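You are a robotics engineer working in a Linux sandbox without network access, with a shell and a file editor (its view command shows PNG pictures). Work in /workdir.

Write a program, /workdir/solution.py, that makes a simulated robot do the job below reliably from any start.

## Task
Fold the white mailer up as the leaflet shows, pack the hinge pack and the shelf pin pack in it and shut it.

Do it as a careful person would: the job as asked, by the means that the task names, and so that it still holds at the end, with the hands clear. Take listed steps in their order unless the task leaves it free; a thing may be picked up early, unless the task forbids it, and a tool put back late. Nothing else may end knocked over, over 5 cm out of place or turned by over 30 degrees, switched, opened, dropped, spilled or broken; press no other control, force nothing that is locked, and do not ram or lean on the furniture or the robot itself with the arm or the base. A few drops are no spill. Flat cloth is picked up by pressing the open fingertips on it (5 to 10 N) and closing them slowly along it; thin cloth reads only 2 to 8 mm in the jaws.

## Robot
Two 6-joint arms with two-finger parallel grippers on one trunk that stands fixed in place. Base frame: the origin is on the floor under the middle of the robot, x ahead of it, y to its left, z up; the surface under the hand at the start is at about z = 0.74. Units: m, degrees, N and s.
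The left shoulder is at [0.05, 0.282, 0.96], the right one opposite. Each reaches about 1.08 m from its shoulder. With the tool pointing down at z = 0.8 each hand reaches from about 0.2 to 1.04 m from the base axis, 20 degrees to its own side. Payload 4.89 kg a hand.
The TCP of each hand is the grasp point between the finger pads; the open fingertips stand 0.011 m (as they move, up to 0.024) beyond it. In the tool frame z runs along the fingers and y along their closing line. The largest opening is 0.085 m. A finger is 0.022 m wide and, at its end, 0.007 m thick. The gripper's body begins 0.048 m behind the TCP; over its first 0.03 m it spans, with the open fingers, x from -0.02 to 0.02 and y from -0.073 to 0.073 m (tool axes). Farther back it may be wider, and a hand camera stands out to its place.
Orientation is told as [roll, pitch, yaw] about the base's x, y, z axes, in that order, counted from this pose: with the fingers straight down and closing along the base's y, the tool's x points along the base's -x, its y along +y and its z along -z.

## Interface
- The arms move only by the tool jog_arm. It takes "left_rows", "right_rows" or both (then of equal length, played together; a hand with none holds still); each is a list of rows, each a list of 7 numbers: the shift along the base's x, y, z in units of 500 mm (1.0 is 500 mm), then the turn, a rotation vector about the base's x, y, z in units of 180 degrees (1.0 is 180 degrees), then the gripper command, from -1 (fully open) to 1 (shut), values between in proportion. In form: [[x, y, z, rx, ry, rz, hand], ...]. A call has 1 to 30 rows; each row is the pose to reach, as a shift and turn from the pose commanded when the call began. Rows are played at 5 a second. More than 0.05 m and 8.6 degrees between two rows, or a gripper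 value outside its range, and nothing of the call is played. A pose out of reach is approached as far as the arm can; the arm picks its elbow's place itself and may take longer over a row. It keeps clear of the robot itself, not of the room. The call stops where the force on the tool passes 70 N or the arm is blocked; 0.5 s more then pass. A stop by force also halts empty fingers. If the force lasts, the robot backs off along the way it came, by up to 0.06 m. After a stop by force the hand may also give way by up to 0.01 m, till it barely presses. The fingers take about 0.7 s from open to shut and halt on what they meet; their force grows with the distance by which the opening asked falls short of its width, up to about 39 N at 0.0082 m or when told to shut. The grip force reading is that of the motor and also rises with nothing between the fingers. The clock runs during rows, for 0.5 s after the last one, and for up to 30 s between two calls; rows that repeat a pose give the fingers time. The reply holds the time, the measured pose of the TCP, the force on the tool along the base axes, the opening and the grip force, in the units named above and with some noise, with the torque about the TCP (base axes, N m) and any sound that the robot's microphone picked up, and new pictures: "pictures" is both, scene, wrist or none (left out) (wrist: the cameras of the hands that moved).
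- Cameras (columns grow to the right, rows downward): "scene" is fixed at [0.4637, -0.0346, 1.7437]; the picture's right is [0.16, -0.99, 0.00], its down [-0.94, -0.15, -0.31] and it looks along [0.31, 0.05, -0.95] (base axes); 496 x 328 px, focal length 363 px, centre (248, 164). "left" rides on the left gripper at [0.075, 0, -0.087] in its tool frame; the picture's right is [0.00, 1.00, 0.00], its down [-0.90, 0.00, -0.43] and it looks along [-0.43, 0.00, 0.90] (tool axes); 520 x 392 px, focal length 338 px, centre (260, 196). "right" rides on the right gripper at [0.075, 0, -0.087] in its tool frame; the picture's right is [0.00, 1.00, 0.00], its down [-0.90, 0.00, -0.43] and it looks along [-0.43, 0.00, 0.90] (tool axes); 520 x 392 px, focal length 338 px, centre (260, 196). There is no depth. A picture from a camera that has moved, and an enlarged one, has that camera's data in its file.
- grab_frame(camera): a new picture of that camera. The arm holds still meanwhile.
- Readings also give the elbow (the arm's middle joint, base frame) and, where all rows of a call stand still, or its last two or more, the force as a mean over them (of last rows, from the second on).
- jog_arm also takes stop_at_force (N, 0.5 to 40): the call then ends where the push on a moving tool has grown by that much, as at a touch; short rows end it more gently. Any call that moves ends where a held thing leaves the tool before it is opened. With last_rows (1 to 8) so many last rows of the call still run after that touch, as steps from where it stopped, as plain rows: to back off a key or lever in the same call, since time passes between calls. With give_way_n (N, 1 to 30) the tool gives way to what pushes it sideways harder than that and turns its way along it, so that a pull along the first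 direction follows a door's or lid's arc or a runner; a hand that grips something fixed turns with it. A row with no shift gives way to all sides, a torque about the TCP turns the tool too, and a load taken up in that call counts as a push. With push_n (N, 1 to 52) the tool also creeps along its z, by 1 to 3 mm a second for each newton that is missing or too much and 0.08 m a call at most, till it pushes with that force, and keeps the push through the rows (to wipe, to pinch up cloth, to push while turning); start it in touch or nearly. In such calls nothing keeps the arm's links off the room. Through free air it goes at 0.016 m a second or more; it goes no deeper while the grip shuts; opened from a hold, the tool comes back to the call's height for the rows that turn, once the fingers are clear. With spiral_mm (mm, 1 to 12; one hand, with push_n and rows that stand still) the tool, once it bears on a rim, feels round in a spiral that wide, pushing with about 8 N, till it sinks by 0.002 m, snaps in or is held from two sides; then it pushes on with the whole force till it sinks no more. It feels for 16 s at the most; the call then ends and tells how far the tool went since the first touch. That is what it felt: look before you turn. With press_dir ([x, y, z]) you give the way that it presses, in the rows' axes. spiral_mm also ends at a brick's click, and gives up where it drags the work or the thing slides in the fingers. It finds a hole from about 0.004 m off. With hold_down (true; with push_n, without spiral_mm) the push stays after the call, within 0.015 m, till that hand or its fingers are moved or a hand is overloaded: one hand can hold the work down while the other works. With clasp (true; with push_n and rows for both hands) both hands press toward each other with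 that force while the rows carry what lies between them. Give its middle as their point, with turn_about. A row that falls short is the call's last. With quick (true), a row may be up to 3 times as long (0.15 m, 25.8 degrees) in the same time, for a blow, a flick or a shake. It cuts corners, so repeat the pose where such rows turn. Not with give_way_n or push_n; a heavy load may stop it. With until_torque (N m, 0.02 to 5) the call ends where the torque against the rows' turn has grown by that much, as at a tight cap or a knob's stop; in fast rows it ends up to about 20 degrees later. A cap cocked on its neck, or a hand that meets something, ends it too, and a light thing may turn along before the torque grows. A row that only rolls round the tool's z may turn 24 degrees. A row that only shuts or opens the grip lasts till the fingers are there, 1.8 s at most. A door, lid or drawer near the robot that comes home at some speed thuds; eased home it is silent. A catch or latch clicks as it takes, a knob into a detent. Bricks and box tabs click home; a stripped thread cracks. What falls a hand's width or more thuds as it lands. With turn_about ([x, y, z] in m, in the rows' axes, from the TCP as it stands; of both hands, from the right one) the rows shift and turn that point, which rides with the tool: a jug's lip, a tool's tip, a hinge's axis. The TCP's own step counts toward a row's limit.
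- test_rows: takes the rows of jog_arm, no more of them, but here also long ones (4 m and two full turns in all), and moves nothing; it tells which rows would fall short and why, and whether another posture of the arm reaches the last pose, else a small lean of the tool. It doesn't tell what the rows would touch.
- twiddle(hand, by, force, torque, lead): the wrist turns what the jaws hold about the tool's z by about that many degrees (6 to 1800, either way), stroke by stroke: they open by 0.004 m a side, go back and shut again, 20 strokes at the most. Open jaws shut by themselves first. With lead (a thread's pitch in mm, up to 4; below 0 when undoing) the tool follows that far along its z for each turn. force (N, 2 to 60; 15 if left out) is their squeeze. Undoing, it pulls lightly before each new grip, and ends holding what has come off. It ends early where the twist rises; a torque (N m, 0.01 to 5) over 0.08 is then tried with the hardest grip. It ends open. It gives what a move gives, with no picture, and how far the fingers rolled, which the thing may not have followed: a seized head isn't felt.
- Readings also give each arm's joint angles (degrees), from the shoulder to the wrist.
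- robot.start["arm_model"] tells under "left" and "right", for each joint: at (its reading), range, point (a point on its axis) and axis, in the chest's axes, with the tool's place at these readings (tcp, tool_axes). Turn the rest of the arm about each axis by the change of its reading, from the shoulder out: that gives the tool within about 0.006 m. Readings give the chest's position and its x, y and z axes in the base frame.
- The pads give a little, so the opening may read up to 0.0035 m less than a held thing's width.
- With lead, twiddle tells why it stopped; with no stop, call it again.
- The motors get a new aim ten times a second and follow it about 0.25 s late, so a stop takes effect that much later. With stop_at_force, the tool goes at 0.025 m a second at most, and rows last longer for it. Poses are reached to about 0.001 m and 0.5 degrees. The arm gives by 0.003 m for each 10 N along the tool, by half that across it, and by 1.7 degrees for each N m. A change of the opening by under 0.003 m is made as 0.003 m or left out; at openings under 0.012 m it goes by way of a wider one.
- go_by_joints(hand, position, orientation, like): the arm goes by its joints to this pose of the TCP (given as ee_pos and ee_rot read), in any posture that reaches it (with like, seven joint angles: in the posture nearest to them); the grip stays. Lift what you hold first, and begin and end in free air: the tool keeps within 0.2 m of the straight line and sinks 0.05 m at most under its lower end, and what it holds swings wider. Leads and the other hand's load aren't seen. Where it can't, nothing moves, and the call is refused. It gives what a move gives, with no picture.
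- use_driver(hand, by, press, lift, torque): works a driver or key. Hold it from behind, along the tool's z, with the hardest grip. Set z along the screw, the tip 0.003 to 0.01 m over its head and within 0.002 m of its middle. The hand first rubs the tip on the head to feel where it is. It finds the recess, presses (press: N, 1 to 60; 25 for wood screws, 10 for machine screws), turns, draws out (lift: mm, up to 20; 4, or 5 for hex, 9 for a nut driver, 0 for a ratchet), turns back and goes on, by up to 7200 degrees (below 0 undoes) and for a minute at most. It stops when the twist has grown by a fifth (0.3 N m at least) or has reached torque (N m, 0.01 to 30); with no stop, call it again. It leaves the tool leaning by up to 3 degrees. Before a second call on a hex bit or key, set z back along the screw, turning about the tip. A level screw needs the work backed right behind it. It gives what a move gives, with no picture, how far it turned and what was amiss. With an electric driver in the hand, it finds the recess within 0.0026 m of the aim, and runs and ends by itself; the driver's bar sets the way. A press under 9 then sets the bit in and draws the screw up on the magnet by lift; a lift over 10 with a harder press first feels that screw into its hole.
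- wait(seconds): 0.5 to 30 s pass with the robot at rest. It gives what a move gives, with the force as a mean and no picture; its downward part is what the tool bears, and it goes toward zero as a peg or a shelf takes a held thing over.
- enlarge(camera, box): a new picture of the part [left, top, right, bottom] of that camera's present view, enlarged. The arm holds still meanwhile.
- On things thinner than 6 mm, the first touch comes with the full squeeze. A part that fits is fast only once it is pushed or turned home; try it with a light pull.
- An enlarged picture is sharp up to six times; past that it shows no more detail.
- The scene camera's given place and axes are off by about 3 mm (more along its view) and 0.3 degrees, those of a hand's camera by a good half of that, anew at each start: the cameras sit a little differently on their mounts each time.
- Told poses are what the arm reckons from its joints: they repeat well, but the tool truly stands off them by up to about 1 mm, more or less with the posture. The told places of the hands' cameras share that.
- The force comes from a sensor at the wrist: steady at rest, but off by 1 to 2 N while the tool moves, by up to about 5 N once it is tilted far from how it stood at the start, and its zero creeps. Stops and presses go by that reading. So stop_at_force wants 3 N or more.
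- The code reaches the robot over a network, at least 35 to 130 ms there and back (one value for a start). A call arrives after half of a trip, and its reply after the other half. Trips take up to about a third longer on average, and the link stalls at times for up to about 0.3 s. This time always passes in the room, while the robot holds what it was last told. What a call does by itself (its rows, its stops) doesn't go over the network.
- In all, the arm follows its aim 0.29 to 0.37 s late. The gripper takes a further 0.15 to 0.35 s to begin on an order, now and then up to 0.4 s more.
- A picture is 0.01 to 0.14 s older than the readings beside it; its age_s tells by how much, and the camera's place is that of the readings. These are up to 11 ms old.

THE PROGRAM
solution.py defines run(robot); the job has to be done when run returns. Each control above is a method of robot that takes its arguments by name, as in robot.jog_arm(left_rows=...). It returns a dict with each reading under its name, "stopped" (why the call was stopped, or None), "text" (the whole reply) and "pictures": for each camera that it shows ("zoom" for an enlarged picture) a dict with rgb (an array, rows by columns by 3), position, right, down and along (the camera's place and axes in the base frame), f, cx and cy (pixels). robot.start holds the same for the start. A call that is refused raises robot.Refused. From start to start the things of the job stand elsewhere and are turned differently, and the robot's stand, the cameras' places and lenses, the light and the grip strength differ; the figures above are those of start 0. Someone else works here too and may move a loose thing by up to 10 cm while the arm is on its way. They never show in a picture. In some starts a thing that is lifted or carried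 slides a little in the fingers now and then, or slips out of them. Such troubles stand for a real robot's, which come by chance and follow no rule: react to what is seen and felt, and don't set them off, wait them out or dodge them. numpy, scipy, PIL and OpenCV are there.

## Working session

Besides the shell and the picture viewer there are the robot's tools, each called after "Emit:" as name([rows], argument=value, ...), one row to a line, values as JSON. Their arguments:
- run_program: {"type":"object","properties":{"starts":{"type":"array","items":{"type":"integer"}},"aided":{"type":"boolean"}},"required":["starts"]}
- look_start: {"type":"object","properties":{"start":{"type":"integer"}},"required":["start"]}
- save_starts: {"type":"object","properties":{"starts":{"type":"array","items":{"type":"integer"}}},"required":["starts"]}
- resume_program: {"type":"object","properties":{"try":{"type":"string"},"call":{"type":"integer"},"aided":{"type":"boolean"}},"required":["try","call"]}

Start 0 reads:
clock: 0.0
left_ee_pos: [0.6057, 0.2473, 0.9865]
left_ee_rot: [-0.1, 0.0, 0.1]
left_contact_force: [0.0, 0.0, 0.0]
left_torque: [0.0, 0.0, 0.0]
left_gripper_width: 0.0851
left_finger_force: 0.1
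left_joint angles: [4.0, 12.6, 0.0, 99.3, 111.9, 89.9, 4.1]
left_elbow: [0.152, 0.4071, 1.3749]
right_ee_pos: [0.6808, -0.2564, 1.0498]
right_ee_rot: [0.0, 0.1, 0.1]
right_contact_force: [0.0, 0.0, 0.0]
right_torque: [0.0, 0.0, 0.0]
right_gripper_width: 0.0851
right_finger_force: 0.1
right_joint angles: [2.7, 19.6, 0.0, 80.5, 100.0, 90.0, 2.7]
right_elbow: [0.202, -0.4061, 1.3601]
chest position: [0.0001, 0.0001, 0.9601]
chest axes: [[1.0, -0.0002, 0.0], [0.0002, 1.0, 0.0], [0.0, 0.0, 1.0]]
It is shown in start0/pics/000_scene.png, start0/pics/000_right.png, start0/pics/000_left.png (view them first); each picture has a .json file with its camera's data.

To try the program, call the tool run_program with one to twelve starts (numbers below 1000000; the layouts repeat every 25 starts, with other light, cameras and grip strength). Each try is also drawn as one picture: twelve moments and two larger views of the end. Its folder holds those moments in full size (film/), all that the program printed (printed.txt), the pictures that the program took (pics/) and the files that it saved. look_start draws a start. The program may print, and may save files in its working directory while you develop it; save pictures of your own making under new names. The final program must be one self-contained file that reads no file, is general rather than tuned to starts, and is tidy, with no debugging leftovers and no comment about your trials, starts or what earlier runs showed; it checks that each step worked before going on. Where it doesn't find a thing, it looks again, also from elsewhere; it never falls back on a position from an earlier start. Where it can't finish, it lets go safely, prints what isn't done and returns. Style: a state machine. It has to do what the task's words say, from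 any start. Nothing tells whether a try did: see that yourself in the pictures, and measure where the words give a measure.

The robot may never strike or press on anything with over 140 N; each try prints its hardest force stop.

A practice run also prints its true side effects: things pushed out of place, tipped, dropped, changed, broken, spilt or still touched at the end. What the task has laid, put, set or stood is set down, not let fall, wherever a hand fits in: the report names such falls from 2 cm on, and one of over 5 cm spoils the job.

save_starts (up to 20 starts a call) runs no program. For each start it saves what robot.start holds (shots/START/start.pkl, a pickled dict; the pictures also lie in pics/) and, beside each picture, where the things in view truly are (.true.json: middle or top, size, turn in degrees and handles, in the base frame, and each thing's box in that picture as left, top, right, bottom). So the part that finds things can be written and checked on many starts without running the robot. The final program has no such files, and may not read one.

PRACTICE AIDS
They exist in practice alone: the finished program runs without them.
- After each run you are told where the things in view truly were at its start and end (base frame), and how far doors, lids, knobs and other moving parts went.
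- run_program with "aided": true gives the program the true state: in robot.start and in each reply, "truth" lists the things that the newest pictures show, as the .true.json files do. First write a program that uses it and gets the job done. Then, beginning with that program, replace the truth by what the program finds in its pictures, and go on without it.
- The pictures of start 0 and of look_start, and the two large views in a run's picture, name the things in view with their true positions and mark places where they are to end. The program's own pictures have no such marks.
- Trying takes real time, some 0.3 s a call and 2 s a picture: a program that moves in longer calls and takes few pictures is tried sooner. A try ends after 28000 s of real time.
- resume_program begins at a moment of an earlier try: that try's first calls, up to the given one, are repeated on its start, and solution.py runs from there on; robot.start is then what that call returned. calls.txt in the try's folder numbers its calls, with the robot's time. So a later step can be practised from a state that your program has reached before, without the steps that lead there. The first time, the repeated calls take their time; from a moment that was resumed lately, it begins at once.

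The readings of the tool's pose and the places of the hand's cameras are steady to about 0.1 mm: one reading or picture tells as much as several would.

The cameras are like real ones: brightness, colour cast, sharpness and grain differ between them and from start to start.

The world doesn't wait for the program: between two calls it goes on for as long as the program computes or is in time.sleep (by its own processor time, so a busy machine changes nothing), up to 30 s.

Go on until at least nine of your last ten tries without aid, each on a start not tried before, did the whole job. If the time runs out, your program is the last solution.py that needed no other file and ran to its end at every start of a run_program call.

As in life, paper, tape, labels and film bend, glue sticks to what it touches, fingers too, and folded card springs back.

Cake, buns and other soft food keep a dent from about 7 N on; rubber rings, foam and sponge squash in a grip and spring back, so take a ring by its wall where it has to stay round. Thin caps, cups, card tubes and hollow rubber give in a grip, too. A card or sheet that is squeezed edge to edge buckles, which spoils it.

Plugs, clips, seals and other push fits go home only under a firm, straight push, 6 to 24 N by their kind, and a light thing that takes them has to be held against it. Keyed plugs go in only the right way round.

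```bash
cd /workdir; ls -laR . | head -100; cat start0/pics/*.json
```

```text
.:
total 16
drwxr-xr-x  4 agent agent 4096 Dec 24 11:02 .
drwxr-xr-x 22 root  root  4096 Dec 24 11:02 ..
drwxr-xr-x  2 agent agent 4096 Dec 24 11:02 pics
drwxr-xr-x  3 agent agent 4096 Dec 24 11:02 start0

./pics:
total 8
drwxr-xr-x 2 agent agent 4096 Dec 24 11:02 .
drwxr-xr-x 4 agent agent 4096 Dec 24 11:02 ..

./start0:
total 12
drwxr-xr-x 3 agent agent 4096 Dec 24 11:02 .
drwxr-xr-x 4 agent agent 4096 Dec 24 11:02 ..
drwxr-xr-x 2 agent agent 4096 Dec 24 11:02 pics

./start0/pics:
total 792
drwxr-xr-x 2 agent agent   4096 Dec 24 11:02 .
drwxr-xr-x 3 agent agent   4096 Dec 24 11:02 ..
-rw-r--r-- 1 agent agent    195 Jan  1  1970 000_left.json
-rw-r--r-- 1 agent agent 232479 Jan  1  1970 000_left.png
-rw-r--r-- 1 agent agent    196 Jan  1  1970 000_right.json
-rw-r--r-- 1 agent agent 280624 Jan  1  1970 000_right.png
-rw-r--r-- 1 agent agent    198 Jan  1  1970 000_scene.json
-rw-r--r-- 1 agent agent 271821 Jan  1  1970 000_scene.png
{"position": [0.5302, 0.2463, 1.0743], "right": [-0.001, 1.0, -0.0021], "down": [0.9026, 0.0018, 0.4306], "along": [0.4306, -0.0014, -0.9026], "f": 338.4, "cx": 260.0, "cy": 196.0, "age_s": 0.04}{"position": [0.6064, -0.2565, 1.1375], "right": [-0.0009, 1.0, -0.0009], "down": [0.903, 0.0011, 0.4296], "along": [0.4296, -0.0005, -0.903], "f": 338.4, "cx": 260.0, "cy": 196.0, "age_s": 0.024}{"position": [0.4637, -0.0346, 1.7437], "right": [0.1566, -0.9877, 0.0], "down": [-0.9376, -0.1487, -0.3143], "along": [0.3105, 0.0492, -0.9493], "f": 363.4, "cx": 248.0, "cy": 164.0, "age_s": 0.04}
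```

View /workdir/start0/pics/000_scene.png

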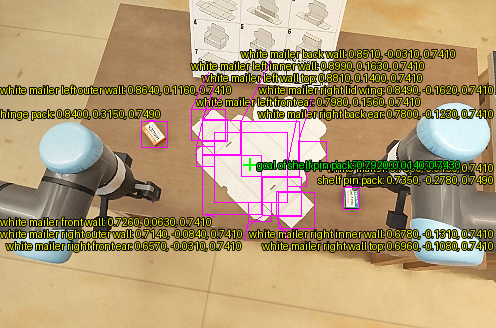

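View /workdir/start0/pics/000_left.png

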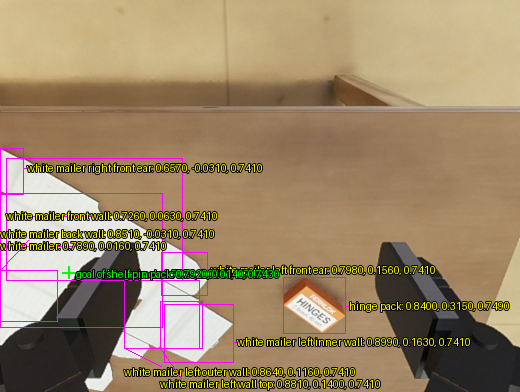

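View /workdir/start0/pics/000_right.png

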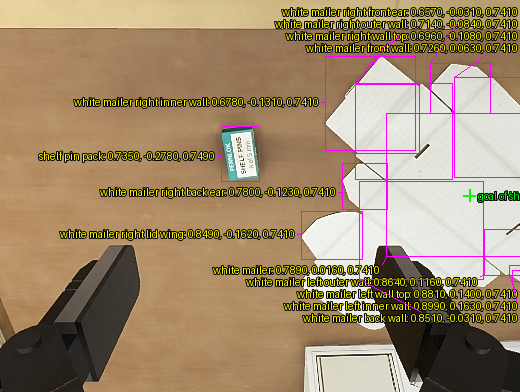

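Emit:
save_starts(starts=[0,1,2,3,4,5,6,7,8,9,10,11,12,13,14,15,16,17,18,19])

```text
shots/0: start.pkl, pics/000_scene.true.json, pics/000_right.true.json, pics/000_left.true.json
shots/1: start.pkl, pics/000_scene.true.json, pics/000_right.true.json, pics/000_left.true.json
shots/2: start.pkl, pics/000_scene.true.json, pics/000_right.true.json, pics/000_left.true.json
shots/3: start.pkl, pics/000_scene.true.json, pics/000_right.true.json, pics/000_left.true.json
shots/4: start.pkl, pics/000_scene.true.json, pics/000_right.true.json, pics/000_left.true.json
shots/5: start.pkl, pics/000_scene.true.json, pics/000_right.true.json, pics/000_left.true.json
shots/6: start.pkl, pics/000_scene.true.json, pics/000_right.true.json, pics/000_left.true.json
shots/7: start.pkl, pics/000_scene.true.json, pics/000_right.true.json, pics/000_left.true.json
shots/8: start.pkl, pics/000_scene.true.json, pics/000_right.true.json, pics/000_left.true.json
shots/9: start.pkl, pics/000_scene.true.json, pics/000_right.true.json, pics/000_left.true.json
shots/10: start.pkl, pics/000_scene.true.json, pics/000_right.true.json, pics/000_left.true.json
shots/11: start.pkl, pics/000_scene.true.json, pics/000_right.true.json, pics/000_left.true.json
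shots/12: start.pkl, pics/000_scene.true.json, pics/000_right.true.json, pics/000_left.true.json
shots/13: start.pkl, pics/000_scene.true.json, pics/000_right.true.json, pics/000_left.true.json
shots/14: start.pkl, pics/000_scene.true.json, pics/000_right.true.json, pics/000_left.true.json
shots/15: start.pkl, pics/000_scene.true.json, pics/000_right.true.json, pics/000_left.true.json
shots/16: start.pkl, pics/000_scene.true.json, pics/000_right.true.json, pics/000_left.true.json
shots/17: start.pkl, pics/000_scene.true.json, pics/000_right.true.json, pics/000_left.true.json
shots/18: start.pkl, pics/000_scene.true.json, pics/000_right.true.json, pics/000_left.true.json
shots/19: start.pkl, pics/000_scene.true.json, pics/000_right.true.json, pics/000_left.true.json
```

```bash
cd /workdir; ls -R shots | head -50; nproc; free -g; python3 -c "import numpy, scipy, cv2, PIL; print(numpy.__version__, scipy.__version__, cv2.__version__, PIL.__version__)"; pip list 2>/dev/null
```

```text
shots:
0
1
10
11
12
13
14
15
16
17
18
19
2
3
4
5
6
7
8
9

shots/0:
pics
start.pkl

shots/0/pics:
000_left.json
000_left.png
000_left.true.json
000_right.json
000_right.png
000_right.true.json
000_scene.json
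000_scene.png
000_scene.true.json

shots/1:
pics
start.pkl

shots/1/pics:
000_left.json
000_left.png
000_left.true.json
000_right.json
000_right.png
000_right.true.json
000_scene.json
000_scene.png
2
               total        used        free      shared  buff/cache   available
Mem:               3           0           3           0           0           3
Swap:              0           0           0
2.3.5 1.16.1 4.12.0 12.3.0
```

```bash
cd /workdir; cat shots/0/pics/000_scene.true.json; echo; python3 -c "
import pickle
s=pickle.load(open('shots/0/start.pkl','rb'))
for k,v in s.items():
    if k=='pictures':
        for c,p in v.items(): print(c,{a:(b.shape if hasattr(b,'shape') and a=='rgb' else b) for a,b in p.items()})
    else: print(k,repr(v))
"
python3 -c "
from PIL import Image
ims=[Image.open(f'shots/{i}/pics/000_scene.png') for i in range(20)]
print([im.size for im in ims])
for k in range(2):
    M=Image.new('RGB',(496*3,328*4))
    for i,im in enumerate(ims[k*12:k*12+12]): M.paste(im,((i%3)*496,(i//3)*328))
    M.save(f'pics/m{k}.png')
ims[0].resize((496*3,328*3),Image.LANCZOS).save('pics/s0.png')
"
```

```text
{"time_s": 0.0, "things": [{"name": "white mailer", "centre": [0.789, 0.016, 0.741], "size": [0.196, 0.103, 0.003], "yaw": -127.0, "tilt": 0, "foot_top_z": [0.74, 0.743], "box": [214, 132, 287, 202]}, {"name": "hinge pack", "centre": [0.84, 0.315, 0.749], "size": [0.07, 0.04, 0.018], "yaw": 48.0, "tilt": 0, "foot_top_z": [0.74, 0.758], "box": [141, 121, 167, 147]}, {"name": "white mailer inside", "top": [0.792, 0.014, 0.743], "size": [0.152, 0.076], "yaw": -127.0}, {"name": "shelf pin pack", "centre": [0.735, -0.278, 0.749], "size": [0.06, 0.036, 0.018], "yaw": -173.0, "tilt": 0, "foot_top_z": [0.74, 0.758], "box": [343, 187, 359, 209]}, {"name": "white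 mailer left front ear", "centre": [0.798, 0.156, 0.741], "handles": [[0.811, 0.168, 0.741]], "moves": "turns", "axis": [0.8, -0.6, 0.0], "pivot": [0.782, 0.14, 0.741], "now": -0.0, "shut_open": [90.0, 0.0], "box": [196, 146, 214, 166]}, {"name": "white mailer front wall", "centre": [0.726, 0.063, 0.741], "moves": "turns", "axis": [0.6, 0.8, 0.0], "pivot": [0.747, 0.047, 0.741], "now": 0.0, "shut_open": [90.0, 0.0], "box": [202, 155, 261, 214]}, {"name": "white mailer right inner wall", "centre": [0.678, -0.131, 0.741], "handles": [[0.667, -0.145, 0.741]], "moves": "turns", "axis": [-0.8, 0.6, 0.0], "pivot": [0.694, -0.11, 0.741], "now": 0.0, "shut_open": [90.0, 0.0], "box": [278, 192, 314, 228]}, {"name": "white mailer right wall top", "centre": [0.696, -0.108, 0.741], "moves": "turns", "axis": [-0.8, 0.6, 0.0], "pivot": [0.698, -0.105, 0.741], "now": -0.0, "shut_open": [90.0, 0.0], "box": [276, 191, 301, 216]}, {"name": "white mailer right back ear", "centre": [0.78, -0.123, 0.741], "handles": [[0.766, -0.135, 0.741]], "moves": "turns", "axis": [-0.8, 0.6, 0.0], "pivot": [0.795, -0.107, 0.741], "now": 0.0, "shut_open": [90.0, 0.0], "box": [287, 164, 306, 186]}, {"name": "white mailer right outer wall", "centre": [0.714, -0.084, 0.741], "moves": "turns", "axis": [-0.8, 0.6, 0.0], "pivot": [0.73, -0.062, 0.741], "now": -0.0, "shut_open": [90.0, 0.0], "box": [262, 177, 301, 215]}, {"name": "white mailer right lid wing", "centre": [0.849, -0.162, 0.741], "handles": [[0.847, -0.182, 0.741]], "moves": "turns", "axis": [-0.8, 0.6, 0.0], "pivot": [0.859, -0.145, 0.741], "now": 0.0, "shut_open": [90.0, 0.0], "box": [298, 141, 326, 164]}, {"name": "white mailer right front ear", "centre": [0.657, -0.031, 0.741], "handles": [[0.65, -0.048, 0.741]], "moves": "turns", "axis": [-0.8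, 0.6, 0.0], "pivot": [0.669, -0.012, 0.741], "now": -0.0, "shut_open": [90.0, 0.0], "box": [248, 202, 271, 221]}, {"name": "white mailer left outer wall", "centre": [0.864, 0.116, 0.741], "moves": "turns", "axis": [0.8, -0.6, 0.0], "pivot": [0.848, 0.095, 0.741], "now": -0.0, "shut_open": [90.0, 0.0], "box": [202, 120, 240, 154]}, {"name": "white mailer left wall top", "centre": [0.881, 0.14, 0.741], "moves": "turns", "axis": [0.8, -0.6, 0.0], "pivot": [0.879, 0.137, 0.741], "now": -0.0, "shut_open": [90.0, 0.0], "box": [202, 119, 227, 141]}, {"name": "white mailer left inner wall", "centre": [0.899, 0.163, 0.741], "handles": [[0.91, 0.178, 0.741]], "moves": "turns", "axis": [0.8, -0.6, 0.0], "pivot": [0.883, 0.143, 0.741], "now": 0.0, "shut_open": [90.0, 0.0], "box": [191, 109, 225, 140]}, {"name": "white mailer back wall", "centre": [0.851, -0.031, 0.741], "moves": "turns", "axis": [-0.6, -0.8, 0.0], "pivot": [0.83, -0.015, 0.741], "now": -0.0, "shut_open": [90.0, 0.0], "box": [241, 121, 299, 176]}]}
stopped None
text 'clock: 0.0\nleft_ee_pos: [0.6057, 0.2473, 0.9865]\nleft_ee_rot: [-0.1, 0.0, 0.1]\nleft_contact_force: [0.0, 0.0, 0.0]\nleft_torque: [0.0, 0.0, 0.0]\nleft_gripper_width: 0.0851\nleft_finger_force: 0.1\nleft_joint angles: [4.0, 12.6, 0.0, 99.3, 111.9, 89.9, 4.1]\nleft_elbow: [0.152, 0.4071, 1.3749]\nright_ee_pos: [0.6808, -0.2564, 1.0498]\nright_ee_rot: [0.0, 0.1, 0.1]\nright_contact_force: [0.0, 0.0, 0.0]\nright_torque: [0.0, 0.0, 0.0]\nright_gripper_width: 0.0851\nright_finger_force: 0.1\nright_joint angles: [2.7, 19.6, 0.0, 80.5, 100.0, 90.0, 2.7]\nright_elbow: [0.202, -0.4061, 1.3601]\nchest position: [0.0001, 0.0001, 0.9601]\nchest axes: [[1.0, -0.0002, 0.0], [0.0002, 1.0, 0.0], [0.0, 0.0, 1.0]]'
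clock 0.0
left_ee_pos [0.6057, 0.2473, 0.9865]
left_ee_rot [-0.1, 0.0, 0.1]
left_contact_force [0.0, 0.0, 0.0]
left_torque [0.0, 0.0, 0.0]
left_gripper_width 0.0851
left_finger_force 0.1
left_joint angles [4.0, 12.6, 0.0, 99.3, 111.9, 89.9, 4.1]
left_elbow [0.152, 0.4071, 1.3749]
right_ee_pos [0.6808, -0.2564, 1.0498]
right_ee_rot [0.0, 0.1, 0.1]
right_contact_force [0.0, 0.0, 0.0]
right_torque [0.0, 0.0, 0.0]
right_gripper_width 0.0851
right_finger_force 0.1
right_joint angles [2.7, 19.6, 0.0, 80.5, 100.0, 90.0, 2.7]
right_elbow [0.202, -0.4061, 1.3601]
chest position [0.0001, 0.0001, 0.9601]
chest axes [[1.0, -0.0002, 0.0], [0.0002, 1.0, 0.0], [0.0, 0.0, 1.0]]
scene {'position': array([ 0.4637, -0.0346,  1.7437]), 'right': array([ 0.1566, -0.9877,  0.    ]), 'down': array([-0.9376, -0.1487, -0.3143]), 'along': array([ 0.3105,  0.0492, -0.9493]), 'f': 363.4, 'cx': 248.0, 'cy': 164.0, 'age_s': 0.04, 'rgb': (328, 496, 3)}
right {'position': array([ 0.6064, -0.2565,  1.1375]), 'right': array([-9.e-04,  1.e+00, -9.e-04]), 'down': array([0.903 , 0.0011, 0.4296]), 'along': array([ 4.296e-01, -5.000e-04, -9.030e-01]), 'f': 338.4, 'cx': 260.0, 'cy': 196.0, 'age_s': 0.024, 'rgb': (392, 520, 3)}
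left {'position': array([0.5302, 0.2463, 1.0743]), 'right': array([-0.001 ,  1.    , -0.0021]), 'down': array([0.9026, 0.0018, 0.4306]), 'along': array([ 0.4306, -0.0014, -0.9026]), 'f': 338.4, 'cx': 260.0, 'cy': 196.0, 'age_s': 0.04, 'rgb': (392, 520, 3)}
arm_model {'left': {'at': [3.99, 12.59, 0.0, 99.31, 111.89, 89.93, 4.07], 'range': [[-170.0, 170.0], [-95.0, 112.0], [0.0, 0.0], [2.0, 164.0], [-66.0, 273.0], [-170.0, 170.0], [-175.0, 175.0]], 'point': [[0.06, 0.42, 0.0], [0.0504, 0.2823, 0.0], [0.0504, 0.2823, 0.0], [0.1519, 0.4066, 0.4148], [0.5148, 0.3813, 0.2686], [0.5059, 0.2546, 0.2686], [0.6057, 0.2475, 0.1686]], 'axis': [[0.0, 0.0, -1.0], [0.0695, 0.9976, 0.0], [0.0, 0.0, 0.0], [0.0695, 0.9976, 0.0], [-0.0695, -0.9976, 0.0], [0.9976, -0.0695, -0.0001], [0.0002, 0.0013, 1.0]], 'slides': [False, False, False, False, False, False, False], 'tcp': [0.6057, 0.2473, 0.0265], 'tool_axes': [[-1.0, -0.0015, 0.0002], [-0.0015, 1.0, -0.0013], [-0.0002, -0.0013, -1.0]]}, 'right': {'at': [2.74, 19.57, 0.0, 80.49, 99.98, 90.02, 2.67], 'range': [[-170.0, 170.0], [-95.0, 112.0], [0.0, 0.0], [2.0, 164.0], [-66.0, 273.0], [-170.0, 170.0], [-175.0, 175.0]], 'point': [[0.06, -0.42, 0.0], [0.0534, -0.2822, 0.0], [0.0534, -0.2822, 0.0], [0.2019, -0.4062, 0.4004], [0.5874, -0.3878, 0.332], [0.5814, -0.2609, 0.332], [0.6811, -0.2562, 0.2318]], 'axis': [[0.0, 0.0, 1.0], [-0.0477, 0.9989, 0.0], [0.0, 0.0, 0.0], [-0.0477, 0.9989, 0.0], [0.0477, -0.9989, 0.0], [-0.9989, -0.0477, 0.0013], [-0.0013, -0.0003, -1.0]], 'slides': [False, False, False, False, False, False, False], 'tcp': [0.6809, -0.2562, 0.0898], 'tool_axes': [[-1.0, -0.0012, 0.0013], [-0.0012, 1.0, -0.0003], [-0.0013, -0.0003, -1.0]]}}
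[(496, 328), (496, 328), (496, 328), (496, 328), (496, 328), (496, 328), (496, 328), (496, 328), (496, 328), (496, 328), (496, 328), (496, 328), (496, 328), (496, 328), (496, 328), (496, 328), (496, 328), (496, 328), (496, 328), (496, 328)]
```

View /workdir/pics/m0.png

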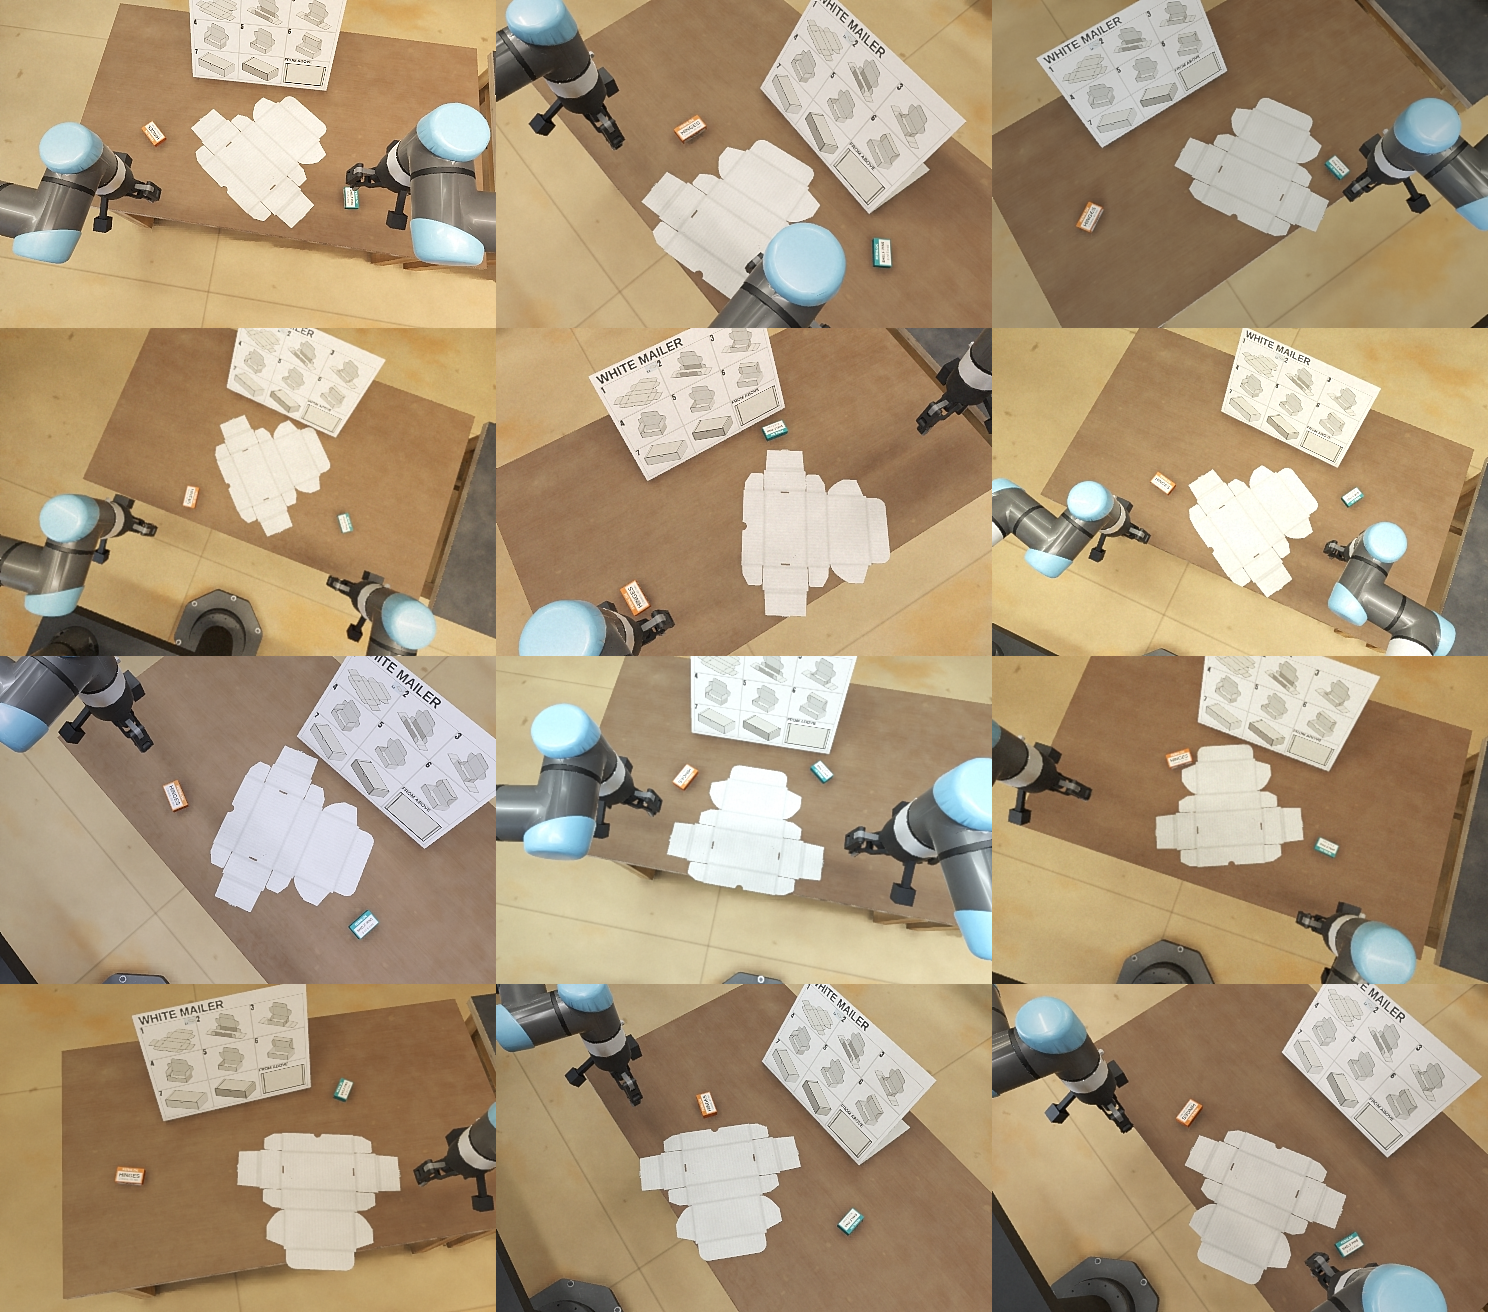

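View /workdir/pics/s0.png

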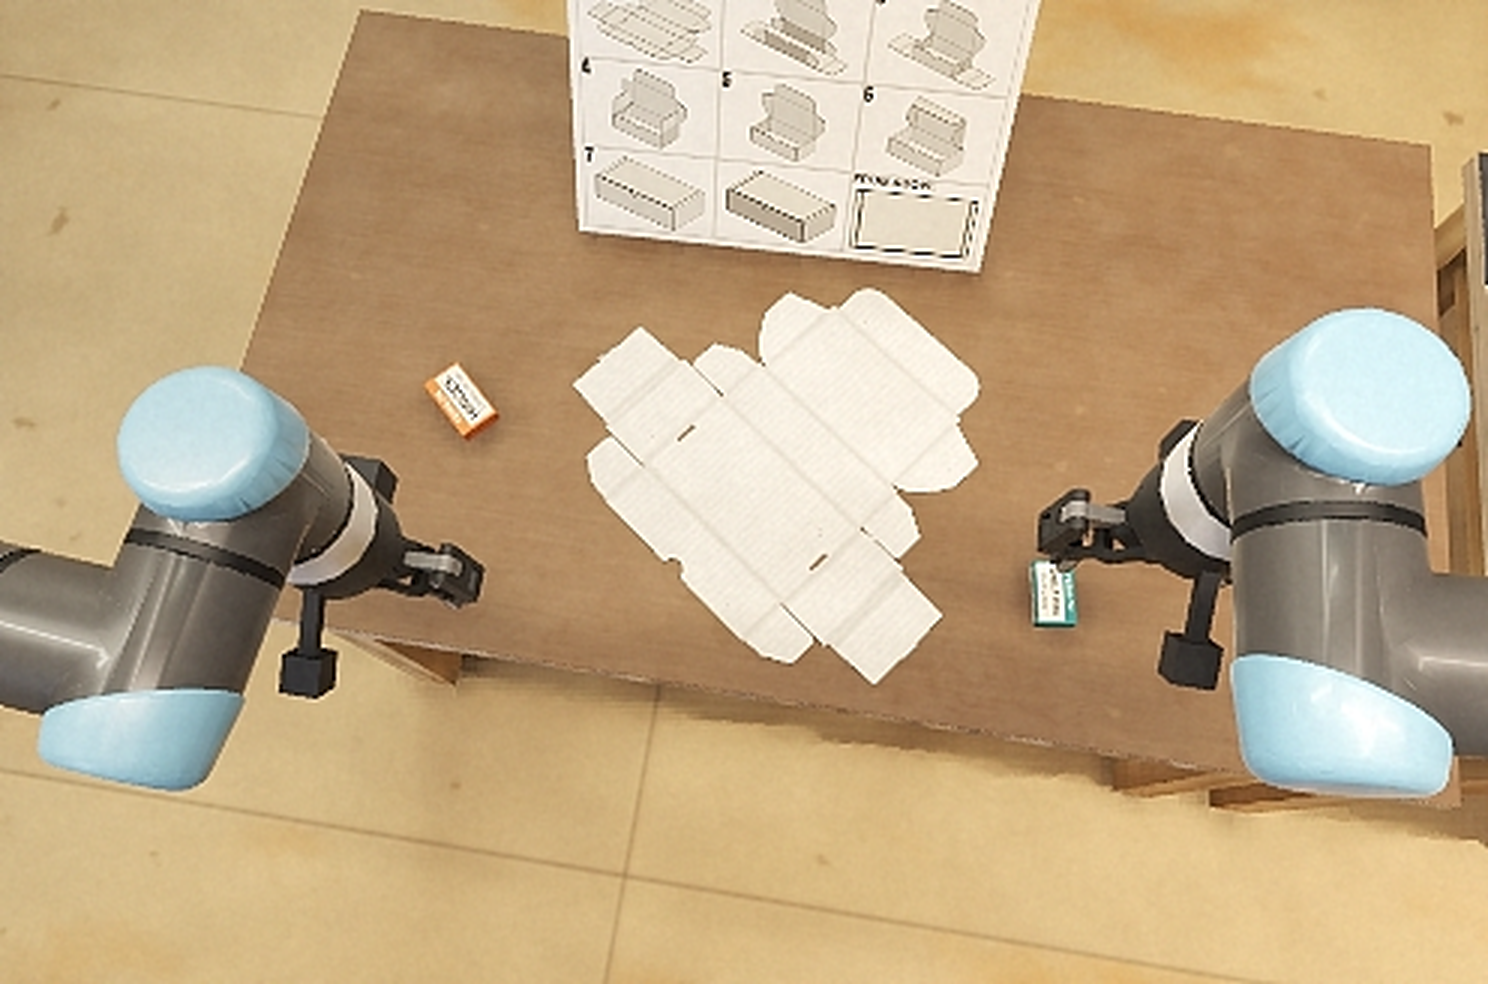

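Emit:
save_starts(starts=[20,21,22,23,24,25,26,27])

```text
shots/20: start.pkl, pics/000_scene.true.json, pics/000_right.true.json, pics/000_left.true.json
shots/21: start.pkl, pics/000_scene.true.json, pics/000_right.true.json, pics/000_left.true.json
shots/22: start.pkl, pics/000_scene.true.json, pics/000_right.true.json, pics/000_left.true.json
shots/23: start.pkl, pics/000_scene.true.json, pics/000_right.true.json, pics/000_left.true.json
shots/24: start.pkl, pics/000_scene.true.json, pics/000_right.true.json, pics/000_left.true.json
shots/25: start.pkl, pics/000_scene.true.json, pics/000_right.true.json, pics/000_left.true.json
shots/26: start.pkl, pics/000_scene.true.json, pics/000_right.true.json, pics/000_left.true.json
shots/27: start.pkl, pics/000_scene.true.json, pics/000_right.true.json, pics/000_left.true.json
```

```bash
cd /workdir; cat > tab.py <<'E'
import json,pickle
for i in range(28):
    th={}
    for c in ('scene','left','right'):
        for t in json.load(open(f'shots/{i}/pics/000_{c}.true.json'))['things']: th[t['name']]=t
    s=pickle.load(open(f'shots/{i}/start.pkl','rb'))
    m=th['white mailer']
    print(i,m['centre'],m['size'],m['yaw'],th.get('white mailer inside',{}).get('size'),'|',*[(th[k]['centre'],th[k]['size'],th[k]['yaw']) if k in th else None for k in('hinge pack','shelf pin pack')],s['chest position'],s['left_ee_pos'],s['right_ee_pos'])
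names=set()
for i in range(28):
    for c in ('scene','left','right'):
        for t in json.load(open(f'shots/{i}/pics/000_{c}.true.json'))['things']: names.add(t['name'])
print(sorted(names))
E
python3 tab.py
python3 -c "
from PIL import Image
ims=[Image.open(f'shots/{i}/pics/000_scene.png') for i in range(12,27)]
M=Image.new('RGB',(496*3,328*5))
for i,im in enumerate(ims): M.paste(im,((i%3)*496,(i//3)*328))
M.save(f'pics/m1.png')
"
```

```text
0 [0.789, 0.016, 0.741] [0.196, 0.103, 0.003] -127.0 [0.152, 0.076] | ([0.84, 0.315, 0.749], [0.07, 0.04, 0.018], 48.0) ([0.735, -0.278, 0.749], [0.06, 0.036, 0.018], -173.0) [0.0001, 0.0001, 0.9601] [0.6057, 0.2473, 0.9865] [0.6808, -0.2564, 1.0498]
1 [0.667, 0.011, 0.741] [0.196, 0.103, 0.003] -76.0 [0.152, 0.076] | ([0.775, 0.277, 0.749], [0.07, 0.04, 0.018], -5.0) ([0.895, -0.24, 0.749], [0.06, 0.036, 0.018], 44.0) [0.0, -0.0001, 0.96] [0.5877, 0.2613, 0.9912] [0.617, -0.1947, 1.015]
2 [0.772, -0.094, 0.741] [0.196, 0.103, 0.003] -150.0 [0.152, 0.076] | ([0.934, 0.307, 0.749], [0.07, 0.04, 0.018], -57.0) ([0.672, -0.311, 0.749], [0.06, 0.036, 0.018], 5.0) [-0.0001, -0.0001, 0.9601] [0.4353, 0.5856, 0.9828] [0.5709, -0.2323, 1.0702]
3 [0.777, 0.101, 0.741] [0.196, 0.103, 0.003] -136.0 [0.152, 0.076] | ([0.626, 0.276, 0.749], [0.07, 0.04, 0.018], -171.0) ([0.728, -0.237, 0.749], [0.06, 0.036, 0.018], -144.0) [0.0, 0.0002, 0.96] [0.5117, 0.3316, 1.0213] [0.55, -0.2339, 0.993]
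4 [0.732, -0.009, 0.741] [0.196, 0.103, 0.003] 148.0 [0.152, 0.076] | ([0.765, 0.38, 0.749], [0.07, 0.04, 0.018], 3.0) ([0.971, -0.128, 0.749], [0.06, 0.036, 0.018], 83.0) [0.0001, 0.0001, 0.96] [0.635, 0.3682, 1.037] [0.7113, -0.3354, 1.01]
5 [0.695, -0.064, 0.741] [0.196, 0.103, 0.003] -121.0 [0.152, 0.076] | ([0.735, 0.212, 0.749], [0.07, 0.04, 0.018], -102.0) ([0.933, -0.343, 0.749], [0.06, 0.036, 0.018], 149.0) [0.0001, -0.0001, 0.9599] [0.5331, 0.1729, 0.9917] [0.6887, -0.3645, 0.9819]
6 [0.799, 0.161, 0.741] [0.196, 0.103, 0.003] -156.0 [0.152, 0.076] | ([0.676, 0.368, 0.749], [0.07, 0.04, 0.018], -108.0) ([0.802, -0.16, 0.749], [0.06, 0.036, 0.018], -2.0) [-0.0, 0.0, 0.9599] [0.6746, 0.4323, 1.0267] [0.5729, -0.1912, 1.0168]
7 [0.591, 0.133, 0.741] [0.196, 0.103, 0.003] -89.0 [0.152, 0.076] | ([0.771, 0.345, 0.749], [0.07, 0.04, 0.018], 156.0) ([0.861, -0.042, 0.749], [0.06, 0.036, 0.018], 48.0) [-0.0, 0.0001, 0.9601] [0.5759, 0.3713, 1.0088] [0.5487, -0.1144, 1.0804]
8 [0.732, -0.091, 0.741] [0.196, 0.103, 0.003] -68.0 [0.152, 0.076] | ([0.882, 0.115, 0.749], [0.07, 0.04, 0.018], -54.0) ([0.764, -0.37, 0.749], [0.06, 0.036, 0.018], 83.0) [-0.0001, 0.0001, 0.9601] [0.6668, 0.2435, 1.0186] [0.5699, -0.3678, 0.978]
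9 [0.766, 0.036, 0.741] [0.196, 0.103, 0.003] 79.0 [0.152, 0.076] | ([0.827, 0.521, 0.749], [0.07, 0.04, 0.018], -104.0) ([0.986, -0.082, 0.749], [0.06, 0.036, 0.018], -33.0) [0.0, -0.0001, 0.96] [0.3825, 0.6575, 0.9843] [0.6309, -0.1498, 1.0088]
10 [0.719, 0.004, 0.741] [0.196, 0.103, 0.003] 155.0 [0.152, 0.076] | ([0.785, 0.171, 0.749], [0.07, 0.04, 0.018], 74.0) ([0.896, -0.317, 0.749], [0.06, 0.036, 0.018], -169.0) [0.0002, -0.0, 0.9599] [0.593, 0.1635, 1.0153] [0.4005, -0.6249, 0.9755]
11 [0.734, -0.09, 0.741] [0.196, 0.103, 0.003] 118.0 [0.152, 0.076] | ([0.693, 0.183, 0.749], [0.07, 0.04, 0.018], -161.0) ([0.791, -0.346, 0.749], [0.06, 0.036, 0.018], -9.0) [-0.0, -0.0, 0.96] [0.5334, 0.172, 1.0052] [0.6404, -0.3582, 1.0435]
12 [0.885, -0.054, 0.741] [0.196, 0.103, 0.003] 96.0 [0.152, 0.076] | ([0.834, 0.224, 0.749], [0.07, 0.04, 0.018], 30.0) ([0.883, -0.341, 0.749], [0.06, 0.036, 0.018], -64.0) [0.0, 0.0002, 0.9601] [0.4122, 0.5913, 0.9998] [0.5953, -0.2587, 0.9937]
13 [0.737, 0.029, 0.741] [0.196, 0.103, 0.003] -81.0 [0.152, 0.076] | ([0.849, 0.255, 0.749], [0.07, 0.04, 0.018], 135.0) ([0.965, -0.186, 0.749], [0.06, 0.036, 0.018], 160.0) [-0.0, 0.0001, 0.96] [0.3847, 0.6272, 0.9833] [0.3995, -0.6013, 1.0231]
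14 [0.871, 0.059, 0.741] [0.196, 0.103, 0.003] 116.0 [0.152, 0.076] | ([0.863, 0.273, 0.749], [0.07, 0.04, 0.018], 118.0) ([0.832, -0.308, 0.749], [0.06, 0.036, 0.018], 62.0) [0.0, -0.0002, 0.9601] [0.6565, 0.3214, 1.039] [0.5248, -0.1976, 1.0522]
15 [0.747, 0.05, 0.741] [0.196, 0.103, 0.003] -68.0 [0.152, 0.076] | ([0.897, 0.259, 0.749], [0.07, 0.04, 0.018], 141.0) ([0.906, -0.256, 0.749], [0.06, 0.036, 0.018], 106.0) [0.0, -0.0001, 0.9602] [0.7315, 0.3342, 0.9864] [0.627, -0.2132, 1.0034]
16 [0.727, -0.057, 0.741] [0.196, 0.103, 0.003] -160.0 [0.152, 0.076] | ([0.839, 0.129, 0.749], [0.07, 0.04, 0.018], -156.0) ([0.87, -0.458, 0.749], [0.06, 0.036, 0.018], -18.0) [0.0002, 0.0001, 0.9599] [0.5286, 0.1863, 1.0659] [0.6308, -0.4531, 1.019]
17 [0.797, 0.054, 0.741] [0.196, 0.103, 0.003] -101.0 [0.152, 0.076] | ([0.812, 0.342, 0.749], [0.07, 0.04, 0.018], 94.0) ([0.936, -0.173, 0.749], [0.06, 0.036, 0.018], -116.0) [0.0002, -0.0001, 0.96] [0.6122, 0.2739, 0.9963] [0.4087, -0.5868, 0.9876]
18 [0.702, -0.038, 0.741] [0.196, 0.103, 0.003] -103.0 [0.152, 0.076] | ([0.733, 0.225, 0.749], [0.07, 0.04, 0.018], 97.0) ([0.804, -0.248, 0.749], [0.06, 0.036, 0.018], 54.0) [0.0, -0.0001, 0.96] [0.6641, 0.2411, 1.0591] [0.5495, -0.3048, 1.0203]
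19 [0.868, -0.136, 0.741] [0.196, 0.103, 0.003] 87.0 [0.152, 0.076] | ([0.927, 0.249, 0.749], [0.07, 0.04, 0.018], -49.0) ([0.972, -0.445, 0.749], [0.06, 0.036, 0.018], 142.0) [0.0, 0.0001, 0.96] [0.4153, 0.5686, 1.089] [0.6051, -0.4107, 1.0218]
20 [0.761, 0.031, 0.741] [0.196, 0.103, 0.003] -66.0 [0.152, 0.076] | ([0.664, 0.257, 0.749], [0.07, 0.04, 0.018], 173.0) ([0.754, -0.288, 0.749], [0.06, 0.036, 0.018], -93.0) [0.0, -0.0002, 0.9598] [0.6655, 0.3635, 1.0064] [0.5992, -0.3081, 1.0121]
21 [0.736, 0.048, 0.741] [0.196, 0.103, 0.003] 134.0 [0.152, 0.076] | ([0.749, 0.268, 0.749], [0.07, 0.04, 0.018], -119.0) ([0.658, -0.264, 0.749], [0.06, 0.036, 0.018], 22.0) [0.0, 0.0001, 0.9599] [0.599, 0.2466, 1.0333] [0.5252, -0.1958, 1.0116]
22 [0.695, 0.056, 0.741] [0.196, 0.103, 0.003] -125.0 [0.152, 0.076] | ([0.874, 0.194, 0.749], [0.07, 0.04, 0.018], -83.0) ([0.823, -0.275, 0.749], [0.06, 0.036, 0.018], -94.0) [0.0, -0.0001, 0.9601] [0.6632, 0.359, 0.996] [0.6873, -0.3478, 0.9888]
23 [0.776, 0.095, 0.741] [0.196, 0.103, 0.003] 30.0 [0.152, 0.076] | ([0.676, 0.38, 0.749], [0.07, 0.04, 0.018], 6.0) ([0.766, -0.103, 0.749], [0.06, 0.036, 0.018], -104.0) [-0.0002, 0.0001, 0.9599] [0.5607, 0.3336, 1.0181] [0.6846, -0.1878, 1.0177]
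24 [0.68, 0.054, 0.741] [0.196, 0.103, 0.003] 164.0 [0.152, 0.076] | ([0.68, 0.289, 0.749], [0.07, 0.04, 0.018], 98.0) ([0.642, -0.316, 0.749], [0.06, 0.036, 0.018], 135.0) [-0.0001, 0.0001, 0.96] [0.6116, 0.2376, 1.0459] [0.5761, -0.2371, 1.0134]
25 [0.789, 0.016, 0.741] [0.196, 0.103, 0.003] -127.0 [0.152, 0.076] | ([0.84, 0.315, 0.749], [0.07, 0.04, 0.018], 48.0) ([0.735, -0.278, 0.749], [0.06, 0.036, 0.018], -173.0) [-0.0, -0.0001, 0.9601] [0.6343, 0.3593, 0.9931] [0.6063, -0.3086, 1.0424]
26 [0.667, 0.011, 0.741] [0.196, 0.103, 0.003] -76.0 [0.152, 0.076] | ([0.775, 0.277, 0.749], [0.07, 0.04, 0.018], -5.0) ([0.895, -0.24, 0.749], [0.06, 0.036, 0.018], 44.0) [-0.0, 0.0001, 0.96] [0.5883, 0.2495, 1.0617] [0.5942, -0.2518, 0.9988]
27 [0.772, -0.094, 0.741] [0.196, 0.103, 0.003] -150.0 [0.152, 0.076] | ([0.934, 0.307, 0.749], [0.07, 0.04, 0.018], -57.0) ([0.672, -0.311, 0.749], [0.06, 0.036, 0.018], 5.0) [-0.0002, 0.0001, 0.9599] [0.4018, 0.5905, 1.013] [0.6177, -0.3169, 1.0549]
['hinge pack', 'shelf pin pack', 'white mailer', 'white mailer back wall', 'white mailer front wall', 'white mailer inside', 'white mailer left back ear', 'white mailer left front ear', 'white mailer left inner wall', 'white mailer left lid wing', 'white mailer left outer wall', 'white mailer left wall top', 'white mailer lid', 'white mailer right back ear', 'white mailer right front ear', 'white mailer right inner wall', 'white mailer right lid wing', 'white mailer right outer wall', 'white mailer right wall top', 'white mailer tuck flap']
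```

View /workdir/pics/m1.png

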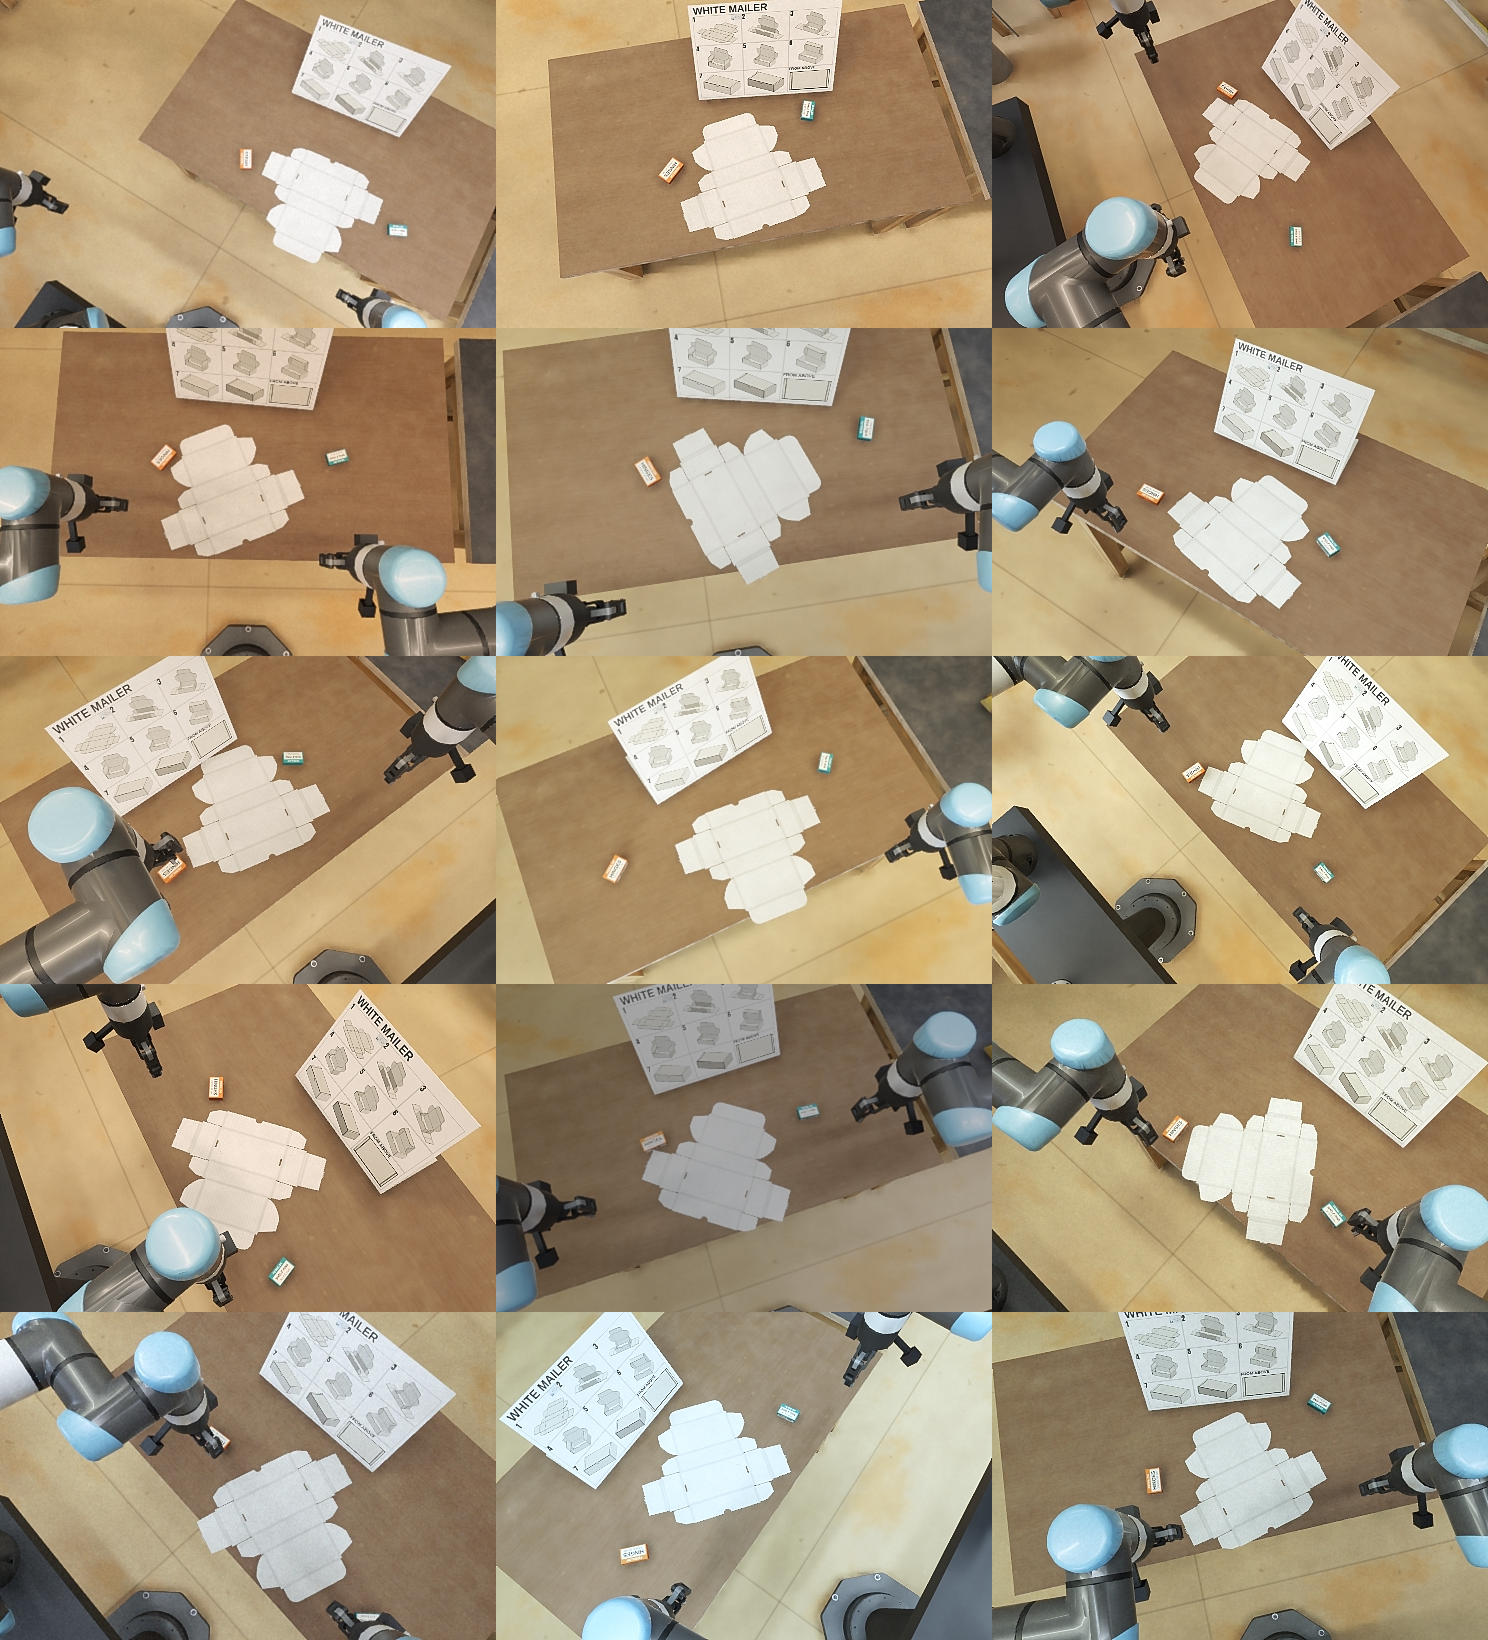

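```bash
cd /workdir; cat > solution.py <<'E'
import json, numpy as np
def run(robot):
    for t in robot.start.get('truth',[]): print(t)
    print(dir(robot))
    robot.enlarge(camera='scene', box=[185,0,355,110])
    for b in ([190,5,272,60],[262,5,345,60],[190,48,272,103],[262,48,345,103]):
        robot.enlarge(camera='scene', box=b)
    r=robot.enlarge(camera='scene', box=[160,105,360,245])
    print(r['text'])
    print({k:v for k,v in r['pictures']['zoom'].items() if k!='rgb'}, r['pictures']['zoom']['rgb'].shape)
    for t in r.get('truth',[]): print(t)
E
```

```text
(no output)
```

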